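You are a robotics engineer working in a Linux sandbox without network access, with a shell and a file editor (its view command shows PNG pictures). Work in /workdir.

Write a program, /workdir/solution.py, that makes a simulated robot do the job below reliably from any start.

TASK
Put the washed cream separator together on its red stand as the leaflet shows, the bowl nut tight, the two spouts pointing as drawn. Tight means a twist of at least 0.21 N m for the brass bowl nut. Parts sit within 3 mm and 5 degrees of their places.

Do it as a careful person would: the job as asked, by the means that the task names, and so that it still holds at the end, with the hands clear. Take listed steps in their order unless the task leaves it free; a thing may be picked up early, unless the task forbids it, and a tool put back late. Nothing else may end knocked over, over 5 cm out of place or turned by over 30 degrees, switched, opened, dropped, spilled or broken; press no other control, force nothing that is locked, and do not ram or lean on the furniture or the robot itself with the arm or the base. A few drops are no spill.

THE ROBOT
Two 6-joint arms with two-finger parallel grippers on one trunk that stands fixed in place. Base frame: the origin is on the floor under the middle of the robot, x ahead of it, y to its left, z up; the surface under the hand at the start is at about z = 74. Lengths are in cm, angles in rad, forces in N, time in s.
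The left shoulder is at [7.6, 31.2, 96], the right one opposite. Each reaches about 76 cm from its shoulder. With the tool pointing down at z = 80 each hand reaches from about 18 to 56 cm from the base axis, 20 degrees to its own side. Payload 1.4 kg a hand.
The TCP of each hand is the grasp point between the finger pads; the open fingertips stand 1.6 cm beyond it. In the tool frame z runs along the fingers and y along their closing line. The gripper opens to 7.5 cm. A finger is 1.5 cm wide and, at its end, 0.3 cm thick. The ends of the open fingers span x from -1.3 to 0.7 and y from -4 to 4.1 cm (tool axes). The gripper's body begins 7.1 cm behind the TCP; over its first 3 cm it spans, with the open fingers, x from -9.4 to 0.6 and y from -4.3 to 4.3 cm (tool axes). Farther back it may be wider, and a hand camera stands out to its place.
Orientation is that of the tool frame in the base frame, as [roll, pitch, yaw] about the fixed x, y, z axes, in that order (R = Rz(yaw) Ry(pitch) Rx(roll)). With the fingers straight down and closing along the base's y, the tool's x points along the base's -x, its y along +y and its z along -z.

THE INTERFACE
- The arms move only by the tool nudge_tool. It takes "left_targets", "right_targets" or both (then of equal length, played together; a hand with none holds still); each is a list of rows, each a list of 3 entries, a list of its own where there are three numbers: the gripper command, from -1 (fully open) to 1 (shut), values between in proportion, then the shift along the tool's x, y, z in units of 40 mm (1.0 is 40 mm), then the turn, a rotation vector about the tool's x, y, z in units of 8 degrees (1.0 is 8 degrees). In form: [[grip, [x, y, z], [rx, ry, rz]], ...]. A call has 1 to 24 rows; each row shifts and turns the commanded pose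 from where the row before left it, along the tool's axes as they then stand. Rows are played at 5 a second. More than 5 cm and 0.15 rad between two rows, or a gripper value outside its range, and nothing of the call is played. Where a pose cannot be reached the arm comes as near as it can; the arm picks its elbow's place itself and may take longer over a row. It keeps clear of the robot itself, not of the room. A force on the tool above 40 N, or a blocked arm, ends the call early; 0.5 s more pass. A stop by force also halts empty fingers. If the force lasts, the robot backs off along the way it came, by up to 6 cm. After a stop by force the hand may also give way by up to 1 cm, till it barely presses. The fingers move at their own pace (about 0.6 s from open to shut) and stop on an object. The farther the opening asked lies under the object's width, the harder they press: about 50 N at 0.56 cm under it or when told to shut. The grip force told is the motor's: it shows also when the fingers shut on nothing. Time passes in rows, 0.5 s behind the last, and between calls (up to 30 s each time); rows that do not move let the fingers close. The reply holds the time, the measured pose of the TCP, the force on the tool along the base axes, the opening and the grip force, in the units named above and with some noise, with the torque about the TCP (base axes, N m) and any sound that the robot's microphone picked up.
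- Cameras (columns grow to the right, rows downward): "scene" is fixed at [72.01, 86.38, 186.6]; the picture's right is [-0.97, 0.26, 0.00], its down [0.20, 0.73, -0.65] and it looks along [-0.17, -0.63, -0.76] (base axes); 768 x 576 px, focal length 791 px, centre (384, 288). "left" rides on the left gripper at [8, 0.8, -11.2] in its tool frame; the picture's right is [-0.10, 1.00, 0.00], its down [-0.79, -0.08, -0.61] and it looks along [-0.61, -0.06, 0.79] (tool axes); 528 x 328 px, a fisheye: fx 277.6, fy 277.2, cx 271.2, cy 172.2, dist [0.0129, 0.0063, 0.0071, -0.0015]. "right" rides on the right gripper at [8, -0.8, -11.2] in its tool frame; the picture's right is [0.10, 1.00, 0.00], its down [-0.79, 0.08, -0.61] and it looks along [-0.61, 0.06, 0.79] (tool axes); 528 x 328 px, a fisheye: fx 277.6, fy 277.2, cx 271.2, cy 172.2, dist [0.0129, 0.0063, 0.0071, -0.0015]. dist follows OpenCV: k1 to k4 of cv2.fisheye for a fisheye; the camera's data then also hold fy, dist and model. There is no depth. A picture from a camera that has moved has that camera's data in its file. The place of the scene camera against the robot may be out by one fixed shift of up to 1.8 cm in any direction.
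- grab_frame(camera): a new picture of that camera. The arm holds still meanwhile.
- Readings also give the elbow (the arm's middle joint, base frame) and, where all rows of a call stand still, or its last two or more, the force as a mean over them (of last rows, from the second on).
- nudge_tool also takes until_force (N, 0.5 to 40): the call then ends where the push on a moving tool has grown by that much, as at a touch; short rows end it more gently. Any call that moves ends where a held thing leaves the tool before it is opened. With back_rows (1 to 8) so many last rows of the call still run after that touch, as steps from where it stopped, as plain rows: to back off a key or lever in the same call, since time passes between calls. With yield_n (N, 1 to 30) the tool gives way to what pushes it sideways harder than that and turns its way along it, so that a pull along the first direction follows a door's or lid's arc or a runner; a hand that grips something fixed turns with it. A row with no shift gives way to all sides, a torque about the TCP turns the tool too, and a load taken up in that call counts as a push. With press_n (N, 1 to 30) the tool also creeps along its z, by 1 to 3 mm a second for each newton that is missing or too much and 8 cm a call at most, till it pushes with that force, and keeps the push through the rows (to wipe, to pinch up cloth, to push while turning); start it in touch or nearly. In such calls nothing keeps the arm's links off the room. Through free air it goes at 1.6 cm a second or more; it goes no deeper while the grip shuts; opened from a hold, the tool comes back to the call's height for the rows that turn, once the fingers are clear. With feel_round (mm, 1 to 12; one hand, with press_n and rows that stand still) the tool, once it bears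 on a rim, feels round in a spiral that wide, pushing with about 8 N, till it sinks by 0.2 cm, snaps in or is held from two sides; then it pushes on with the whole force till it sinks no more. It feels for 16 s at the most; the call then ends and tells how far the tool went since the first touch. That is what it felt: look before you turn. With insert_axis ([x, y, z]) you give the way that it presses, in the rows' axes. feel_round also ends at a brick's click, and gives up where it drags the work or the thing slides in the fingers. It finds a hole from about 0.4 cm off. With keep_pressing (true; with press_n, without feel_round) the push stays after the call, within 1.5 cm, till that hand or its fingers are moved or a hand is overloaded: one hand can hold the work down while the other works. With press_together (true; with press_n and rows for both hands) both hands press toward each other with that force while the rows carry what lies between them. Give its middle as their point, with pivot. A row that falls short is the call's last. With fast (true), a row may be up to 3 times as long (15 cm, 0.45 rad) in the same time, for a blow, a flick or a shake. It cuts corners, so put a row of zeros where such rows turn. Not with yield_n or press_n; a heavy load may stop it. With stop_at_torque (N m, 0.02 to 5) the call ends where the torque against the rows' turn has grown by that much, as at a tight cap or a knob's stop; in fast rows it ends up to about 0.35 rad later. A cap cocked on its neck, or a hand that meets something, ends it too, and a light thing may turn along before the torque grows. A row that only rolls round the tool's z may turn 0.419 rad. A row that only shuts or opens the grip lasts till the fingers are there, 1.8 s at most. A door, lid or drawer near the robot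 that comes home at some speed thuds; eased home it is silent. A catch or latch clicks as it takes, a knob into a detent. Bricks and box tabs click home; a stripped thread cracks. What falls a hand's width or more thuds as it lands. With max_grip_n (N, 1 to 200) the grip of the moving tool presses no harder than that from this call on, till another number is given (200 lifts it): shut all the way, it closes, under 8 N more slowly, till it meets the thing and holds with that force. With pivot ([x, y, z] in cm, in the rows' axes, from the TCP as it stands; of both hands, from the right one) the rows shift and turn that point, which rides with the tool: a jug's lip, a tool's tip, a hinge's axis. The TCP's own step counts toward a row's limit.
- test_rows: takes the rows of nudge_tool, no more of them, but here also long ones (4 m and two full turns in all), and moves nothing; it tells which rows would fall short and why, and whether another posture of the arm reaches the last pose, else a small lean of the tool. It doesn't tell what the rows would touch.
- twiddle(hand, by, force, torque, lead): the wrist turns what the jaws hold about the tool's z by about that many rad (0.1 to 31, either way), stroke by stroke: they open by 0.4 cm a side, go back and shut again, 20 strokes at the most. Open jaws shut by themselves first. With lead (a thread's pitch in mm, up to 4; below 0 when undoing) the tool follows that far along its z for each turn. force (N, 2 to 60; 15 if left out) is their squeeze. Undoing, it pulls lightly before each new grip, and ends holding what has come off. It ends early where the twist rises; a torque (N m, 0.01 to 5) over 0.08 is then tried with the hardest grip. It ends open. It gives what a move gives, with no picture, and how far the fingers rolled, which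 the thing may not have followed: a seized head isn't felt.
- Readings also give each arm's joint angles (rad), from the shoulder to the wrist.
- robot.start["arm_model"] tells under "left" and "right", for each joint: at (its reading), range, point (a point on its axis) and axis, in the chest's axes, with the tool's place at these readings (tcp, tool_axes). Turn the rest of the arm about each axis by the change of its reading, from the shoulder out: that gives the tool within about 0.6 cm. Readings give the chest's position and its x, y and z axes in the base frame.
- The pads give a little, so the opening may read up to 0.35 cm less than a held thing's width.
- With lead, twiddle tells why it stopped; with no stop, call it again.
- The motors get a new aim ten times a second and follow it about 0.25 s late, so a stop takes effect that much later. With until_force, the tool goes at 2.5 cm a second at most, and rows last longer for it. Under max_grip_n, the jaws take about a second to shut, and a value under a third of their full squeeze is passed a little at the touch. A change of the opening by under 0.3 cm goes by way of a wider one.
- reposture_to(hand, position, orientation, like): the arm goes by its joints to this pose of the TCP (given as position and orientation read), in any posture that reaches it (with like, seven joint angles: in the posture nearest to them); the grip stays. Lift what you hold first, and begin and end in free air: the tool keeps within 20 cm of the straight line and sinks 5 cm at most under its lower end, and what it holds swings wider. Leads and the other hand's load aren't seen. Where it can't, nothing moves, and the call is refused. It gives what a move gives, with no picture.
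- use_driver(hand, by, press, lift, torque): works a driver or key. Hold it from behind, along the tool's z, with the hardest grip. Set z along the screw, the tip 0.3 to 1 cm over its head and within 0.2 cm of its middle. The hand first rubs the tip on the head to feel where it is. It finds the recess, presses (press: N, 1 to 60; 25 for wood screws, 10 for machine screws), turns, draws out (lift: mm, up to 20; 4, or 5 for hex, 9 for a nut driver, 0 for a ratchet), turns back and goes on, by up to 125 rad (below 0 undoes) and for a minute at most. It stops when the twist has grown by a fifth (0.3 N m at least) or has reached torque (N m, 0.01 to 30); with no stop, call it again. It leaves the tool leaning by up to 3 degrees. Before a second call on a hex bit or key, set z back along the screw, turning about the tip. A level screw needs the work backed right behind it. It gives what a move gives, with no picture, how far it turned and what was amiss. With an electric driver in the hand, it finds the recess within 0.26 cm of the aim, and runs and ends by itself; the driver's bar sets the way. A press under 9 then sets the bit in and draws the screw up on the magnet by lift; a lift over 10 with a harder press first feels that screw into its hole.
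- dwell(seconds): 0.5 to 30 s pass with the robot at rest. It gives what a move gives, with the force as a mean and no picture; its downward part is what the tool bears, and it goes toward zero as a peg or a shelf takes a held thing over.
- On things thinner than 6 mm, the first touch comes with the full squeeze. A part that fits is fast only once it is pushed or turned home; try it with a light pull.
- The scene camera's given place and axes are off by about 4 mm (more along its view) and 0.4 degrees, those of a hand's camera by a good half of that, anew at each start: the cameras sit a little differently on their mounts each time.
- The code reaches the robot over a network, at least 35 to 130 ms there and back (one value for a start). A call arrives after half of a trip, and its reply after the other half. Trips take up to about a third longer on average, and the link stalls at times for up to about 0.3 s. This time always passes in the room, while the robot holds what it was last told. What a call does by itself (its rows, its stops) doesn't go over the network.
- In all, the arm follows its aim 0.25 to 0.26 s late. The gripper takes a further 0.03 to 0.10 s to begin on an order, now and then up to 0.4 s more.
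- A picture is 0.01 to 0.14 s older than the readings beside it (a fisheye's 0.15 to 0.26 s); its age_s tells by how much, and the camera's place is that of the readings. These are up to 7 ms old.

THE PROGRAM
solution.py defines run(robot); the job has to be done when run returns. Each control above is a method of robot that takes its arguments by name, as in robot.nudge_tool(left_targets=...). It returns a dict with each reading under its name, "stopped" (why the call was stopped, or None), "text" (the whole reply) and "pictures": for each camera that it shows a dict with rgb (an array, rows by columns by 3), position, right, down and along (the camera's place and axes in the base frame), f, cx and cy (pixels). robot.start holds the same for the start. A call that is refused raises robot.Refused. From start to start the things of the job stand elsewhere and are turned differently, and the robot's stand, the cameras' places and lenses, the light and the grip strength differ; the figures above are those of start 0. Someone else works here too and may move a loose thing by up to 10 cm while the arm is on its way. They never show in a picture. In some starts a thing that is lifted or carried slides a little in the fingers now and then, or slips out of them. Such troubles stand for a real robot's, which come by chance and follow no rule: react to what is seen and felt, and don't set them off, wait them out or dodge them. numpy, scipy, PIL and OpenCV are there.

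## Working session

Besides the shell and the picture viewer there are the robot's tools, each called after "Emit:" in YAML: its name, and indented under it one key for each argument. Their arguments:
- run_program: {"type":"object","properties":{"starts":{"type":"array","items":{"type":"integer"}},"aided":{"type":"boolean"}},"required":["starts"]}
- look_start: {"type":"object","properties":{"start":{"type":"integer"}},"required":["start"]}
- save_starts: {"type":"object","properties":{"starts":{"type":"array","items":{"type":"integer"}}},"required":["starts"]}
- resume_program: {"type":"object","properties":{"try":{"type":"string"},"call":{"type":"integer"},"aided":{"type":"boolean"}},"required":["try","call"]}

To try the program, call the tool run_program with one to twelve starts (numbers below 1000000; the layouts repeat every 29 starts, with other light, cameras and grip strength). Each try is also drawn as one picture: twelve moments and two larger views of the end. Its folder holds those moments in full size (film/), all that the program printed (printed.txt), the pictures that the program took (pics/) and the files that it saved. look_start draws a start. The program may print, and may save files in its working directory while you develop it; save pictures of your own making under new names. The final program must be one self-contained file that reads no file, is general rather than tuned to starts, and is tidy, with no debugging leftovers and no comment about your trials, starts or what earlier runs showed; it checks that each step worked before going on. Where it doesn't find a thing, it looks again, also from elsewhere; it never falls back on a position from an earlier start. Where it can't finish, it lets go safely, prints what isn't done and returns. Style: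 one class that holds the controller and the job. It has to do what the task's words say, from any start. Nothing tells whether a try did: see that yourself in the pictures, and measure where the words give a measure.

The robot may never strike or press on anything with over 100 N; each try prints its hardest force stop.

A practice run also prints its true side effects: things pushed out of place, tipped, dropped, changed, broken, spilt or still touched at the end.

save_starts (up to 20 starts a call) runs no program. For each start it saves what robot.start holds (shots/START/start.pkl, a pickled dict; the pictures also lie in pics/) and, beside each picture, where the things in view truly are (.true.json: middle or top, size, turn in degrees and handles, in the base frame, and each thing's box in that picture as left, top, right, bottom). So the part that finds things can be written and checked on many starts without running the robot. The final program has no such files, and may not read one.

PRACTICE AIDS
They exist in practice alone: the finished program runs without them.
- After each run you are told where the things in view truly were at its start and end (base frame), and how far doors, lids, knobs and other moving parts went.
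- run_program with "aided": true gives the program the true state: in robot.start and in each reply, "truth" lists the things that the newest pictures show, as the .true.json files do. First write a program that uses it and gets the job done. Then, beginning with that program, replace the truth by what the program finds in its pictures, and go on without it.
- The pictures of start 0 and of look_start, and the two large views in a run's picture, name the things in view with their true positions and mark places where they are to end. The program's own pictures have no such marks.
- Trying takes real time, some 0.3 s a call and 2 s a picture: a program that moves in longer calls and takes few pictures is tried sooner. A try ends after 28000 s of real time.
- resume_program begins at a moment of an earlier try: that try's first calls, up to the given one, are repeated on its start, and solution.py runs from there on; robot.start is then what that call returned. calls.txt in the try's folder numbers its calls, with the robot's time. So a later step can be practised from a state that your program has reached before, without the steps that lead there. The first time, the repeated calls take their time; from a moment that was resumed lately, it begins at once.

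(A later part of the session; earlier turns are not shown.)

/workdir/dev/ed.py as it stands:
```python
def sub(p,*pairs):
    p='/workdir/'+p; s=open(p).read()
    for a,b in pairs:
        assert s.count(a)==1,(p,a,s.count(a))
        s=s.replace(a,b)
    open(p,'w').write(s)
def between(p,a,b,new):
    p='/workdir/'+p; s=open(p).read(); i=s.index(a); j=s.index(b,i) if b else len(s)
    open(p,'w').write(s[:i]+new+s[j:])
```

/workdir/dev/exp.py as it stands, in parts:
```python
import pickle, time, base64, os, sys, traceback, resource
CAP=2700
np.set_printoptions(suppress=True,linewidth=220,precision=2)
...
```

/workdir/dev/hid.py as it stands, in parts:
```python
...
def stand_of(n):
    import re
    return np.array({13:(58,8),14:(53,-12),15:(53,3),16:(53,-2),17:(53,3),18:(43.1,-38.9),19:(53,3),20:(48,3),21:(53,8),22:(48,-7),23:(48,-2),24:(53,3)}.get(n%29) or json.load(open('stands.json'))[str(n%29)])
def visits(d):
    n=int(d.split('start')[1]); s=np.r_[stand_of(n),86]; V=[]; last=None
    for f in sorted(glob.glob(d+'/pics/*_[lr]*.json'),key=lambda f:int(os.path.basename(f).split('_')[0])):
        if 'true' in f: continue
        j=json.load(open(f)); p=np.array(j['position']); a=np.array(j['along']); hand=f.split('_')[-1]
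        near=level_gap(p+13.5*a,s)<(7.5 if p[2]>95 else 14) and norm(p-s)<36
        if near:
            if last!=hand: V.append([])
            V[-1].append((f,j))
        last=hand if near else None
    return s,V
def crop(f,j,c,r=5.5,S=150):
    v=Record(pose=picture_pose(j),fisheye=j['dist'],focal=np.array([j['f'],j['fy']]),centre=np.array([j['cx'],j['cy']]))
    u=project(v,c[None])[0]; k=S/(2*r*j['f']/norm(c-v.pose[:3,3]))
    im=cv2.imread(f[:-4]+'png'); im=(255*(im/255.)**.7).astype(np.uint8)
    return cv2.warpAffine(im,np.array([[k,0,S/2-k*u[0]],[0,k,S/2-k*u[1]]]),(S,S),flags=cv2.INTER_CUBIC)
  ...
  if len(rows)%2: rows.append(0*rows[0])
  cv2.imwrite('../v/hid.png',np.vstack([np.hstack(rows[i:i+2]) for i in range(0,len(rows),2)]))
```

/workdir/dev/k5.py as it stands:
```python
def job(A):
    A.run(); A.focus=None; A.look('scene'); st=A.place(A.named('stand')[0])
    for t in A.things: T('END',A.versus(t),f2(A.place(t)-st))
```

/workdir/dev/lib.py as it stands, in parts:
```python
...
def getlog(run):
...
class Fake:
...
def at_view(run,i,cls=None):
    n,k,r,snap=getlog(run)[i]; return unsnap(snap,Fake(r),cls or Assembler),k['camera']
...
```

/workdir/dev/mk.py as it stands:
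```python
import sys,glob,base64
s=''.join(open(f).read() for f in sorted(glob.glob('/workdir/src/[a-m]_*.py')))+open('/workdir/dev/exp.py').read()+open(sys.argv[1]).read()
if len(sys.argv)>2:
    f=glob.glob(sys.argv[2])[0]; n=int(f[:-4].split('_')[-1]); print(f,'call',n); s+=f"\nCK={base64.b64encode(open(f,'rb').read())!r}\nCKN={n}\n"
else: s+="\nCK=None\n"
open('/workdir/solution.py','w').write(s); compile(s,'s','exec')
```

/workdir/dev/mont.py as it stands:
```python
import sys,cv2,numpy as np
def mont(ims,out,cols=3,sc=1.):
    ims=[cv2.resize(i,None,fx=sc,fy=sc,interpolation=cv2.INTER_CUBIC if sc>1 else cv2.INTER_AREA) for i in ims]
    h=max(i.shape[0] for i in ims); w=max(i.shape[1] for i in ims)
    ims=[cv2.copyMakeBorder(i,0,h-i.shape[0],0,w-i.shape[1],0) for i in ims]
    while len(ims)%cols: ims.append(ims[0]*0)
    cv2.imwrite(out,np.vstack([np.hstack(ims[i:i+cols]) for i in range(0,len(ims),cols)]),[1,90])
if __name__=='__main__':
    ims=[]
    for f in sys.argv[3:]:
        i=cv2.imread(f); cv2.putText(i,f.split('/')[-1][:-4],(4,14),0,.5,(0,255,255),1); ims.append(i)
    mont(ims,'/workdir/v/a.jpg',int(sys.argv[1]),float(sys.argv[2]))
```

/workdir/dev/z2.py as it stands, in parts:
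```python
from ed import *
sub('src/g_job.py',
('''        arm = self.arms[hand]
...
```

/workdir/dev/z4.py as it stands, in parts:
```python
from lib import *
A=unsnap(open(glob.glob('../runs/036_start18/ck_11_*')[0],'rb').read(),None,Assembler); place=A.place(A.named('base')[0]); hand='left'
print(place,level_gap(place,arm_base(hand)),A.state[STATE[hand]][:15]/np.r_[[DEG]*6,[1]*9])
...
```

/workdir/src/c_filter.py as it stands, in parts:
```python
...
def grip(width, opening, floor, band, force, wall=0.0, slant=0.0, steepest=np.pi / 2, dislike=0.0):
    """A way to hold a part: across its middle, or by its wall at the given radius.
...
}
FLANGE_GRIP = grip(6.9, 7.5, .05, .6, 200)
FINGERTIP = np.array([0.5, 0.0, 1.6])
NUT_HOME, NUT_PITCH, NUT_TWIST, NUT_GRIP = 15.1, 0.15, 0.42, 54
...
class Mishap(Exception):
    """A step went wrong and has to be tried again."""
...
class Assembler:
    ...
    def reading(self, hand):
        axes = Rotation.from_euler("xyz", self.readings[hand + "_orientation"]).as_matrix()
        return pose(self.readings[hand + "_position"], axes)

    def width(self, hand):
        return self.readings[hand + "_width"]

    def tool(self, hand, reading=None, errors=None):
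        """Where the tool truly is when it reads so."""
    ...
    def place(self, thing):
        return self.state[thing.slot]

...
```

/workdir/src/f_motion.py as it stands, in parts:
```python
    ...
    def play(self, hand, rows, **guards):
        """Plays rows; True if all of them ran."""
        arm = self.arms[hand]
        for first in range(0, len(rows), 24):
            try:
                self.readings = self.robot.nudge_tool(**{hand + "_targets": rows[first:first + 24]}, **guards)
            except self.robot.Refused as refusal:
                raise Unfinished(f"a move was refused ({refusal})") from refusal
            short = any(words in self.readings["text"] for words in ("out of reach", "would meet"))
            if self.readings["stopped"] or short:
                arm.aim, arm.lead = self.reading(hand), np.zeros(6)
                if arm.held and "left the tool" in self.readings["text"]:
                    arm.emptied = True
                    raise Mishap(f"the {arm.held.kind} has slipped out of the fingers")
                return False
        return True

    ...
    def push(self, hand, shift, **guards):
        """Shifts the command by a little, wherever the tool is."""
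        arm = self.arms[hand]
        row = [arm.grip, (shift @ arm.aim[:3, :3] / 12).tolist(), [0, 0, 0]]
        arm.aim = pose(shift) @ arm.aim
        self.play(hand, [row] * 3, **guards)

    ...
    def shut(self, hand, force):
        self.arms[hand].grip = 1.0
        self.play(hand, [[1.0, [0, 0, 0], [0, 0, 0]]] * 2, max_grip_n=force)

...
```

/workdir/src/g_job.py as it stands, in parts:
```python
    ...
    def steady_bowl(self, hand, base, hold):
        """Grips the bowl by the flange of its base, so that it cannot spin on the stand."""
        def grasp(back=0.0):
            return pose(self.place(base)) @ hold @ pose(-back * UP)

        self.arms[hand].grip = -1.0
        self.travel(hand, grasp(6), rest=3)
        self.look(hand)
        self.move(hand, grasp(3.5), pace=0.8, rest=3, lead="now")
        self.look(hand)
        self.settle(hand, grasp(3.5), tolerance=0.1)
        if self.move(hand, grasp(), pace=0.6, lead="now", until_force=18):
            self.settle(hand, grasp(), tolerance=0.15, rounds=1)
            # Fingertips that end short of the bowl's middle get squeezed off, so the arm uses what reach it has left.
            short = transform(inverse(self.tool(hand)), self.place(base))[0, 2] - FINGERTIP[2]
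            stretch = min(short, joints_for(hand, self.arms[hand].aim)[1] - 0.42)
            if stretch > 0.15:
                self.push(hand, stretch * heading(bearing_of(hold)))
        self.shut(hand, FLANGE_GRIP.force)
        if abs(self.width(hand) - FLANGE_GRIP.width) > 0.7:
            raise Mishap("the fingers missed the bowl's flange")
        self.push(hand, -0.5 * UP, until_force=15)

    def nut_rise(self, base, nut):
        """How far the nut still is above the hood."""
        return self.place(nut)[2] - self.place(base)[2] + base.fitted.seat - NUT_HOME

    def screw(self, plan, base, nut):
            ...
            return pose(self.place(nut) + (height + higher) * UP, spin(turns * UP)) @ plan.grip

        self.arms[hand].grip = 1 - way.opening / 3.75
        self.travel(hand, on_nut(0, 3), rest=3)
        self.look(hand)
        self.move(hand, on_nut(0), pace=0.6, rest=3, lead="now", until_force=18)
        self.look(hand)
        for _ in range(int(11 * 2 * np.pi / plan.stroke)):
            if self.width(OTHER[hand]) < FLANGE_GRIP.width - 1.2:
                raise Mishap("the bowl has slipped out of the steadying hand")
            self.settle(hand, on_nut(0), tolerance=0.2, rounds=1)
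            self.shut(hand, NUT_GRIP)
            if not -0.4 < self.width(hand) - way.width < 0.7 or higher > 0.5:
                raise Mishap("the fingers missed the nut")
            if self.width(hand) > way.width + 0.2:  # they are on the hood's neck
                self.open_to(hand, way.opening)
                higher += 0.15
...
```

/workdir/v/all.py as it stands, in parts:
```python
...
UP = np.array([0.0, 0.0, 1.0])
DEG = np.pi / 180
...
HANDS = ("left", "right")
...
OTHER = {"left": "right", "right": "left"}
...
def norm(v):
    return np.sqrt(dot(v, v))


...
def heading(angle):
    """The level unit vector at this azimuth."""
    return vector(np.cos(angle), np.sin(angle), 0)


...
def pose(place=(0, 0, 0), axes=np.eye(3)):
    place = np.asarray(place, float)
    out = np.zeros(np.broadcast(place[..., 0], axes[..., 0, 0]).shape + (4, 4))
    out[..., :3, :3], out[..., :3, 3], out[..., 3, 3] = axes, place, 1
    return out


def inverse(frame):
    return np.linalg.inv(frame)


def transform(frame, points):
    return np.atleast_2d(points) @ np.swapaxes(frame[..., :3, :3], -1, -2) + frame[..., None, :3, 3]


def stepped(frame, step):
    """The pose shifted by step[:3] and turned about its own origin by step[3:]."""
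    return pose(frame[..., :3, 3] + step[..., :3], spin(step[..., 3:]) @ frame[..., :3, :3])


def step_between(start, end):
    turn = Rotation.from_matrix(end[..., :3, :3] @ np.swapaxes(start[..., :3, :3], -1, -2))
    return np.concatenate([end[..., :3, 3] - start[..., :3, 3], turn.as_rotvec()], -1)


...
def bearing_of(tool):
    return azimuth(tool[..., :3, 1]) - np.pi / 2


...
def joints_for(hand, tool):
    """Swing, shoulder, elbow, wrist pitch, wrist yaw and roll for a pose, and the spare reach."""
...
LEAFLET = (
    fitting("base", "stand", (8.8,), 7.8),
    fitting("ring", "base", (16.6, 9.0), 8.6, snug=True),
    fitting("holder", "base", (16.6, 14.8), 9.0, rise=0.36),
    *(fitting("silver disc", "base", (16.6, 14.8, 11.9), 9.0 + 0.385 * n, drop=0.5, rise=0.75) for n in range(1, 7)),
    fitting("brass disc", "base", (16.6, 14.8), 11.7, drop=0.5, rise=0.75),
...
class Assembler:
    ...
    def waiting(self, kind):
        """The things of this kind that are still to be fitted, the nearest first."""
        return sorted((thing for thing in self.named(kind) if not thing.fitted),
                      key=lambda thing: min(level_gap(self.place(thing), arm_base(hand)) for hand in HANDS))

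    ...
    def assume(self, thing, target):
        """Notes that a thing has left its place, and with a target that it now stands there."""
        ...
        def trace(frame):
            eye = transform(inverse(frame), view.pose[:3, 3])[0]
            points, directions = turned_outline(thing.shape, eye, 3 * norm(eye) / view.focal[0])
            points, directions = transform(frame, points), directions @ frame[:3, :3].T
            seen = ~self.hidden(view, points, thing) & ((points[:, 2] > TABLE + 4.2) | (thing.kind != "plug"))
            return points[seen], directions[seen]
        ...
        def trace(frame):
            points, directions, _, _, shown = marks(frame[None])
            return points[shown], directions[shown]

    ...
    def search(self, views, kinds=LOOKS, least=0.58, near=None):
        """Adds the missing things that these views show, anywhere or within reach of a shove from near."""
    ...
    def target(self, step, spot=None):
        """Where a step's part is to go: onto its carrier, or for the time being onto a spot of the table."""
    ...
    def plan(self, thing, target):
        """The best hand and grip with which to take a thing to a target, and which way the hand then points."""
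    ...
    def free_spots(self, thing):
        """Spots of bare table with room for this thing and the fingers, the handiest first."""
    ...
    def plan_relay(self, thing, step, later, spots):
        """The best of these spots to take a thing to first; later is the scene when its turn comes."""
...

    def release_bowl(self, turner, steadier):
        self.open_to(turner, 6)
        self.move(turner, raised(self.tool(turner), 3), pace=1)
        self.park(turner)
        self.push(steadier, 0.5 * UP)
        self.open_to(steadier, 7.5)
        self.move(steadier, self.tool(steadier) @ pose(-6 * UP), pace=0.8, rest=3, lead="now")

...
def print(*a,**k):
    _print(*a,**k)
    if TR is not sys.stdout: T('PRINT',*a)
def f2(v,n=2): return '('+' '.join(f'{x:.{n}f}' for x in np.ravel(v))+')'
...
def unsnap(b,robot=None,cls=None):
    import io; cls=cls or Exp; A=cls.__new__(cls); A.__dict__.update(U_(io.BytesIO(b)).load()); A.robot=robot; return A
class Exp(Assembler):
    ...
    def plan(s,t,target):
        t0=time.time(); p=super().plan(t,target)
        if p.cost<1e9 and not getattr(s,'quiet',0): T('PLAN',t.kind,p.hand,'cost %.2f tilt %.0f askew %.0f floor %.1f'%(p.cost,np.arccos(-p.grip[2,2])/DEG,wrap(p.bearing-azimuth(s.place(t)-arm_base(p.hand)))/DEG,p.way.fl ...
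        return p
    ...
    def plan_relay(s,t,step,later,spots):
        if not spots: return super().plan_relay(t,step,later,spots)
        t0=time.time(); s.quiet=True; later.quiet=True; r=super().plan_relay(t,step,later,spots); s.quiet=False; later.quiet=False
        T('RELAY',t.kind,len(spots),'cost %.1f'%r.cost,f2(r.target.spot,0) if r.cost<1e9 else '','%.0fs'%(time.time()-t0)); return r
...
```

View /workdir/v/hid.png

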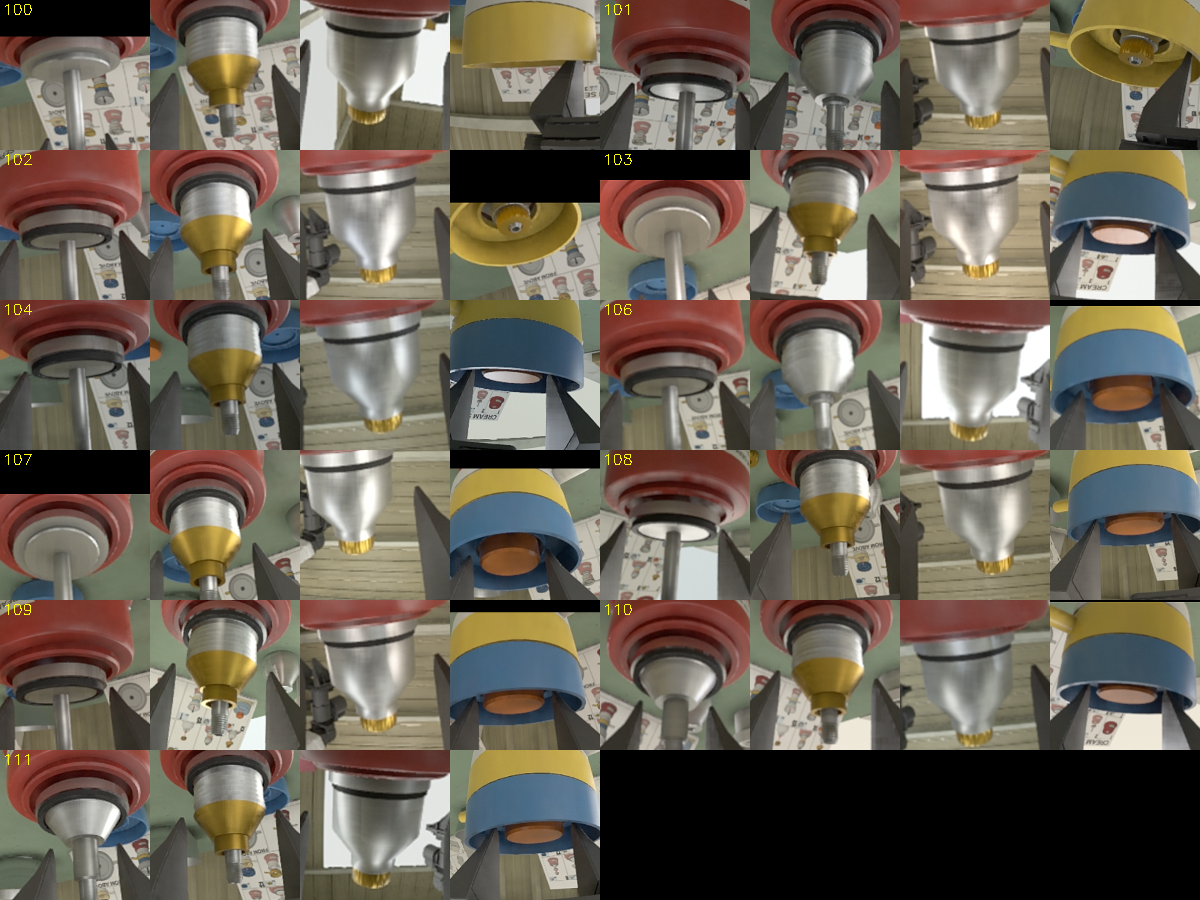

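```bash
cd /workdir/dev; cat > z8.py <<'E'
from hid import *
def show(n,lo,hi,z,r):
    d=f'../runs/038_start{n}'; s=np.r_[stand_of(n),z]; out=[]
    for f in sorted(glob.glob(d+'/pics/*_[lr]*.json')):
        k=int(os.path.basename(f).split('_')[0]); j=json.load(open(f))
        if lo<k<=hi and norm(np.array(j['position'])+13.5*np.array(j['along'])-s)<7:
            im=crop(f,j,s,r,100); cv2.putText(im,f'{n}:{k}',(2,12),0,.4,(0,255,255)); out.append(im)
    out=out[-12:] if n!=101 or z>90 else out[:12]
    return np.hstack(out+[0*out[0]]*(12-len(out)))
cv2.imwrite('../v/hid.png',np.vstack([show(100,700,740,92,6.5),show(101,680,715,92,6.5),show(102,790,840,92,6.5),show(101,310,363,87,5.5),show(106,301,335,87,5.5)]))
A=unsnap(open(glob.glob('../runs/036_start18/ck_11_*')[0],'rb').read(),Fake({}),Exp)
for st in LEAFLET[12:]:
    t=A.waiting(st.kind)[0]; tg=A.target(st); A.plan(t,tg); A.assume(t,tg); t.yaw=tg.yaw or 0
for d in ('036_start20','036_start22','036_start60'):
    L=open(f'../runs/{d}/trace.txt').read().split('\n'); i=[i for i,l in enumerate(L) if 'release_bowl' in l][-1]; h=L[i].split()[1]; print(L[i][:110])
    import re
    f=lambda ls:np.mean([[float(x) for x in re.search(r'miss \((.*?)\) \((.*?)\)',l).expand(r'\1 \2').split()] for l in ls if f' {h} travel' in l],0)
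    print(f(L[:i]),f(L[i:]))
E
python z8.py
```

```text
PLAN white spout right cost 8.30 tilt 72 askew 25 floor 5.5 (-0.8 5.6 6.5) 0.6s
PLAN yellow spout right cost 0.20 tilt 30 askew 69 floor 1.9 (-0.4 -5.6 3.5) 0.2s
PLAN chamber right cost 0.01 tilt 30 askew 20 floor 1.7 (-0.4 5.6 3.3) 0.1s
PLAN float right cost 0.05 tilt 30 askew -45 floor 0.8 (-0.6 -0.0 2.5) 0.1s
PLAN tank right cost 0.00 tilt 32 askew 1 floor 6.2 (-0.4 -8.3 7.8) 0.1s
PLAN plug right cost 0.01 tilt 35 askew -7 floor 7.7 (-0.6 -0.0 9.3) 0.1s
568   r release_bowl (48.8 -4.1 83.9) miss (-0.02 -0.15 -0.34) (0.2 0.3 -0.2) F(-4 1 2) Tz-0.02/0.02 w7.51 g0.
[-0.13  0.08 -0.12  0.01 -0.07  0.03] [-0.55  0.62 -0.02 -1.17 -0.71 -0.68]
534   l release_bowl (49.1 -0.8 84.0) miss (-0.10 0.05 -0.07) (0.3 -0.1 -0.0) F(3 -2 -3) Tz0.02/0.02 w7.51 g0.
[ 0.02 -0.05 -0.14  0.02 -0.08 -0.09] [ 0.16 -0.02  0.19  0.23  0.28  0.16]
465   l release_bowl (52.7 -11.1 84.1) miss (0.19 -0.03 0.09) (-0.1 -0.6 -0.0) F(5 -2 -2) Tz0.0/0.03 w7.5 g0.1
[ 0.02  0.04  0.04 -0.1   0.15  0.12] [-1.08 -0.8   1.45  0.6   1.9   1.2 ]
```

View /workdir/v/hid.png

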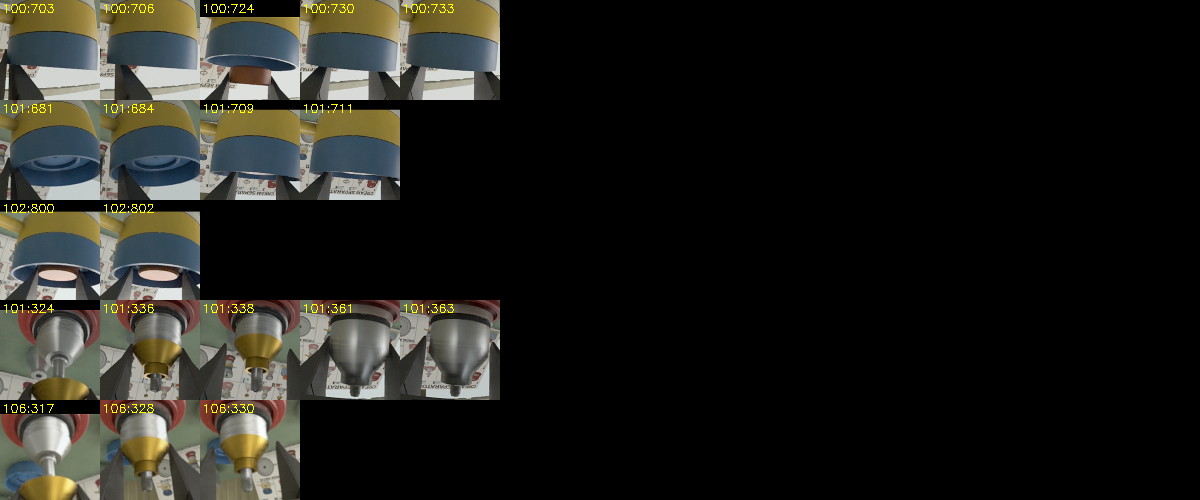

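```bash
cd /workdir/dev; cat > z9.py <<'E'
from lib import *
def rd(r,h): return pose(r[h+'_position'],Rotation.from_euler('xyz',r[h+'_orientation']).as_matrix())
for d in sys.argv[1:]:
    L=getlog(d); aim={(h,m):rd(L[0][2],h) for h in HANDS for m in (0,1)}; seg={h:[] for h in HANDS}; print(d)
    def flush(h):
        if len(seg[h])>2:
            e=np.median(seg[h],0)
            if norm(e[0]-e[1])>.01: print('   ',h,len(seg[h]),'own',f2(e[0,:3]),f2(e[0,3:]/DEG,1),'both',f2(e[1,:3]),f2(e[1,3:]/DEG,1))
        seg[h]=[]
    for i,(n,k,r,_) in enumerate(L):
        if n!='nudge_tool': continue
        h=[x for x in HANDS if x+'_targets' in k][0]
        for m in (0,1):
            for row in k[h+'_targets']: aim[h,m]=aim[h,m]@stepped(np.eye(4),np.r_[np.array(row[1])*4,np.array(row[2])*8*DEG])
        short=any(w in r['text'] for w in('out of reach','would meet'))
        if r['stopped'] or short:
            for x in HANDS: flush(x)
            print(i,h,(r['stopped'] or 'short')[8:90],'| other off',f2(step_between(rd(r,OTHER[h]),aim[OTHER[h],1])[:3]))
            aim[h,0]=aim[h,1]=rd(r,h)
            if r['stopped']: aim[OTHER[h],1]=rd(r,OTHER[h])
        else: seg[h].append([step_between(rd(r,h),aim[h,m]) for m in (0,1)])
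    for x in HANDS: flush(x)
E
python z9.py 036_start60 036_start20 036_start46 036_start13 037_start18 | cut -c1-170
```

```text
036_start60
452 right in row 6 (right hand): the torque grew by the amount asked; the commanded pose is  | other off (-0.09 0.11 -0.77)
456 right in row 3 (right hand): the torque grew by the amount asked; the commanded pose is  | other off (-0.03 -0.03 -0.02)
    left 6 own (-0.16 -0.15 -0.06) (0.8 1.6 0.9) both (-0.08 0.01 0.27) (-0.1 0.0 0.0)
036_start20
554 left in row 5 (left hand): the torque grew by the amount asked; the commanded pose is n | other off (-0.15 0.19 -0.58)
559 left in row 3 (left hand): the torque grew by the amount asked; the commanded pose is n | other off (-0.10 0.14 0.01)
    right 73 own (-0.28 0.51 0.14) (-1.2 -0.9 -0.6) both (0.16 -0.04 0.12) (0.0 -0.0 -0.1)
036_start46
545 right in row 10 (right hand): the torque grew by the amount asked; the commanded pose is | other off (-0.28 -0.15 -0.99)
549 right in row 3 (right hand): the torque grew by the amount asked; the commanded pose is  | other off (0.04 0.02 -0.02)
    left 193 own (-0.05 -0.60 -0.75) (1.2 0.4 0.7) both (0.05 0.01 0.21) (-0.2 -0.1 -0.1)
036_start13
518 left in row 6 (left hand): the torque grew by the amount asked; the commanded pose is n | other off (-0.06 -0.23 -0.91)
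522 left in row 3 (left hand): the torque grew by the amount asked; the commanded pose is n | other off (0.02 0.00 -0.02)
    right 110 own (-0.00 0.24 -0.61) (-0.8 0.0 -0.2) both (0.04 0.24 0.11) (0.3 -0.4 0.2)
037_start18
11 left in row 3 (left hand): the force on the tool changed by as much as was asked; the c | other off (0.04 -0.01 -0.18)
    right 4 own (0.03 0.13 -0.20) (0.3 -0.0 0.2) both (0.01 0.09 -0.07) (0.2 0.1 0.1)
18 right in row 16 (left hand): the force on the tool passed its limit at 62 N (the reading | other off (0.17 -0.48 0.18)
103 right in row 10 (right hand): the torque grew by the amount asked; the commanded pose is | other off (0.21 -0.30 -0.17)
104 right in row 1 (left hand): the force on the tool passed its limit at 71 N (the readings | other off (0.08 -0.90 0.11)
    left 11 own (0.63 -1.02 -0.00) (-6.8 -3.5 -1.5) both (0.15 0.47 -0.02) (2.1 -0.9 0.7)
190 left in row 1 (left hand): the force on the tool passed its limit at 60 N (the readings | other off (0.43 0.15 -0.32)
191 left in row 3 (left hand): the force on the tool passed its limit at 56 N (the readings | other off (-0.02 -0.01 0.00)
    right 3 own (0.71 -0.12 -0.34) (-0.3 -0.3 -0.3) both (0.13 0.06 0.06) (-0.0 -0.4 0.4)
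197 right in row 2 (left hand): the force on the tool passed its limit at 57 N (the readings | other off (0.25 -0.27 0.07)
    left 7 own (0.31 -0.54 -0.11) (-4.1 0.8 -0.6) both (0.07 -0.31 -0.18) (-2.2 0.9 -0.4)
370 left in row 1 (left hand): the force on the tool passed its limit at 62 N (the readings | other off (1.13 0.17 -0.77)
371 left in row 3 (left hand): the force on the tool passed its limit at 53 N (the readings | other off (0.00 0.00 0.00)
    right 14 own (1.40 0.11 -0.63) (0.9 -0.4 -0.6) both (0.03 0.13 -0.07) (0.4 -0.0 0.1)
```

```bash
cd /workdir/dev; cat > e1.py <<'E'
from ed import *
sub('src/f_motion.py',('''                arm.aim, arm.lead = self.reading(hand), np.zeros(6)
''','''                for halted in HANDS if self.readings["stopped"] else [hand]:  # a stop halts both arms where they are
                    self.arms[halted].aim, self.arms[halted].lead = self.reading(halted), np.zeros(6)
'''))
between('src/g_job.py','''            # Fingertips that end short''','''    def nut_rise''','''            # Where the fingertips end short of the bowl's middle, the arm uses what reach it has left.
            short = transform(inverse(self.tool(hand)), self.place(base))[0, 2] - FINGERTIP[2]
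            stretch = min(short, joints_for(hand, self.arms[hand].aim)[1] - 0.42)
            if stretch > 0.15:
                self.push(hand, stretch * heading(bearing_of(hold)))
        self.shut(hand, EDGE_GRIP.force)
        if not EDGE_GRIP.width < self.width(hand) < FLANGE_GRIP.width + 0.4:
            raise Mishap("the fingers missed the bowl's flange")
        if self.width(hand) > FLANGE_GRIP.width - 0.4:  # on its near edge, a hard squeeze would wedge them off
            self.shut(hand, FLANGE_GRIP.force)
            self.push(hand, -0.5 * UP, until_force=15)

''')
sub('src/g_job.py',("self.width(OTHER[hand]) < FLANGE_GRIP.width - 1.2","self.width(OTHER[hand]) < EDGE_GRIP.width - 1"))
sub('src/c_filter.py',("FLANGE_GRIP = grip(6.9, 7.5, .05, .6, 200)\n","FLANGE_GRIP, EDGE_GRIP = grip(6.9, 7.5, .05, .6, 200), grip(4.8, 7.5, .05, .6, 14)\n"))
E
python e1.py; cat > z10.py <<'E'
from lib import *
L=getlog('036_start18'); i=[i for i,x in enumerate(L) if x[0]=='grab_frame'][-1]
A=at_view('036_start18',i,Exp)[0]; st=LEAFLET[12]; t=A.waiting(st.kind)[0]
A.plan(t,A.target(st)); sp=A.free_spots(t); print(sp); r=A.plan_relay(t,st,A,sp)
if r.cost<99: A.plan(t,r.target)
for s in sp[:5]: A.plan(t,A.target(st,s))
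E
python z10.py; grep -n "RELAY\|PLAN white" ../runs/036_start18/trace.txt; grep -h -B1 -A1 "max_grip" /dev/null; python - <<'E'
from lib import *
# does a second shut with a higher limit raise the squeeze?  look for earlier evidence
for d in ('037_start18',):
    L=getlog(d)
    for i in (10,17): print(L[i][1].get('max_grip_n'),L[i][2]['time_s']-L[i-1][2]['time_s'])
E
```

```text
PLAN white spout right cost 8.52 tilt 70 askew 16 floor 5.5 (-2.0 5.3 6.6) 0.7s
0 LOOK scene ok 5 lost []
[]
42:PLAN white spout right cost 7.43 tilt 68 askew 16 floor 5.1 (-0.8 5.6 6.2) 0.6s
200 1.7000000000000455Traceback (most recent call last):
  File "<stdin>", line 5, in <module>
KeyError: 'time_s'
```

```bash
cd /workdir/dev; sed -i 's/^CAP=2700/CAP=1650/' exp.py; python mk.py k5.py
```

```text
(no output)
```

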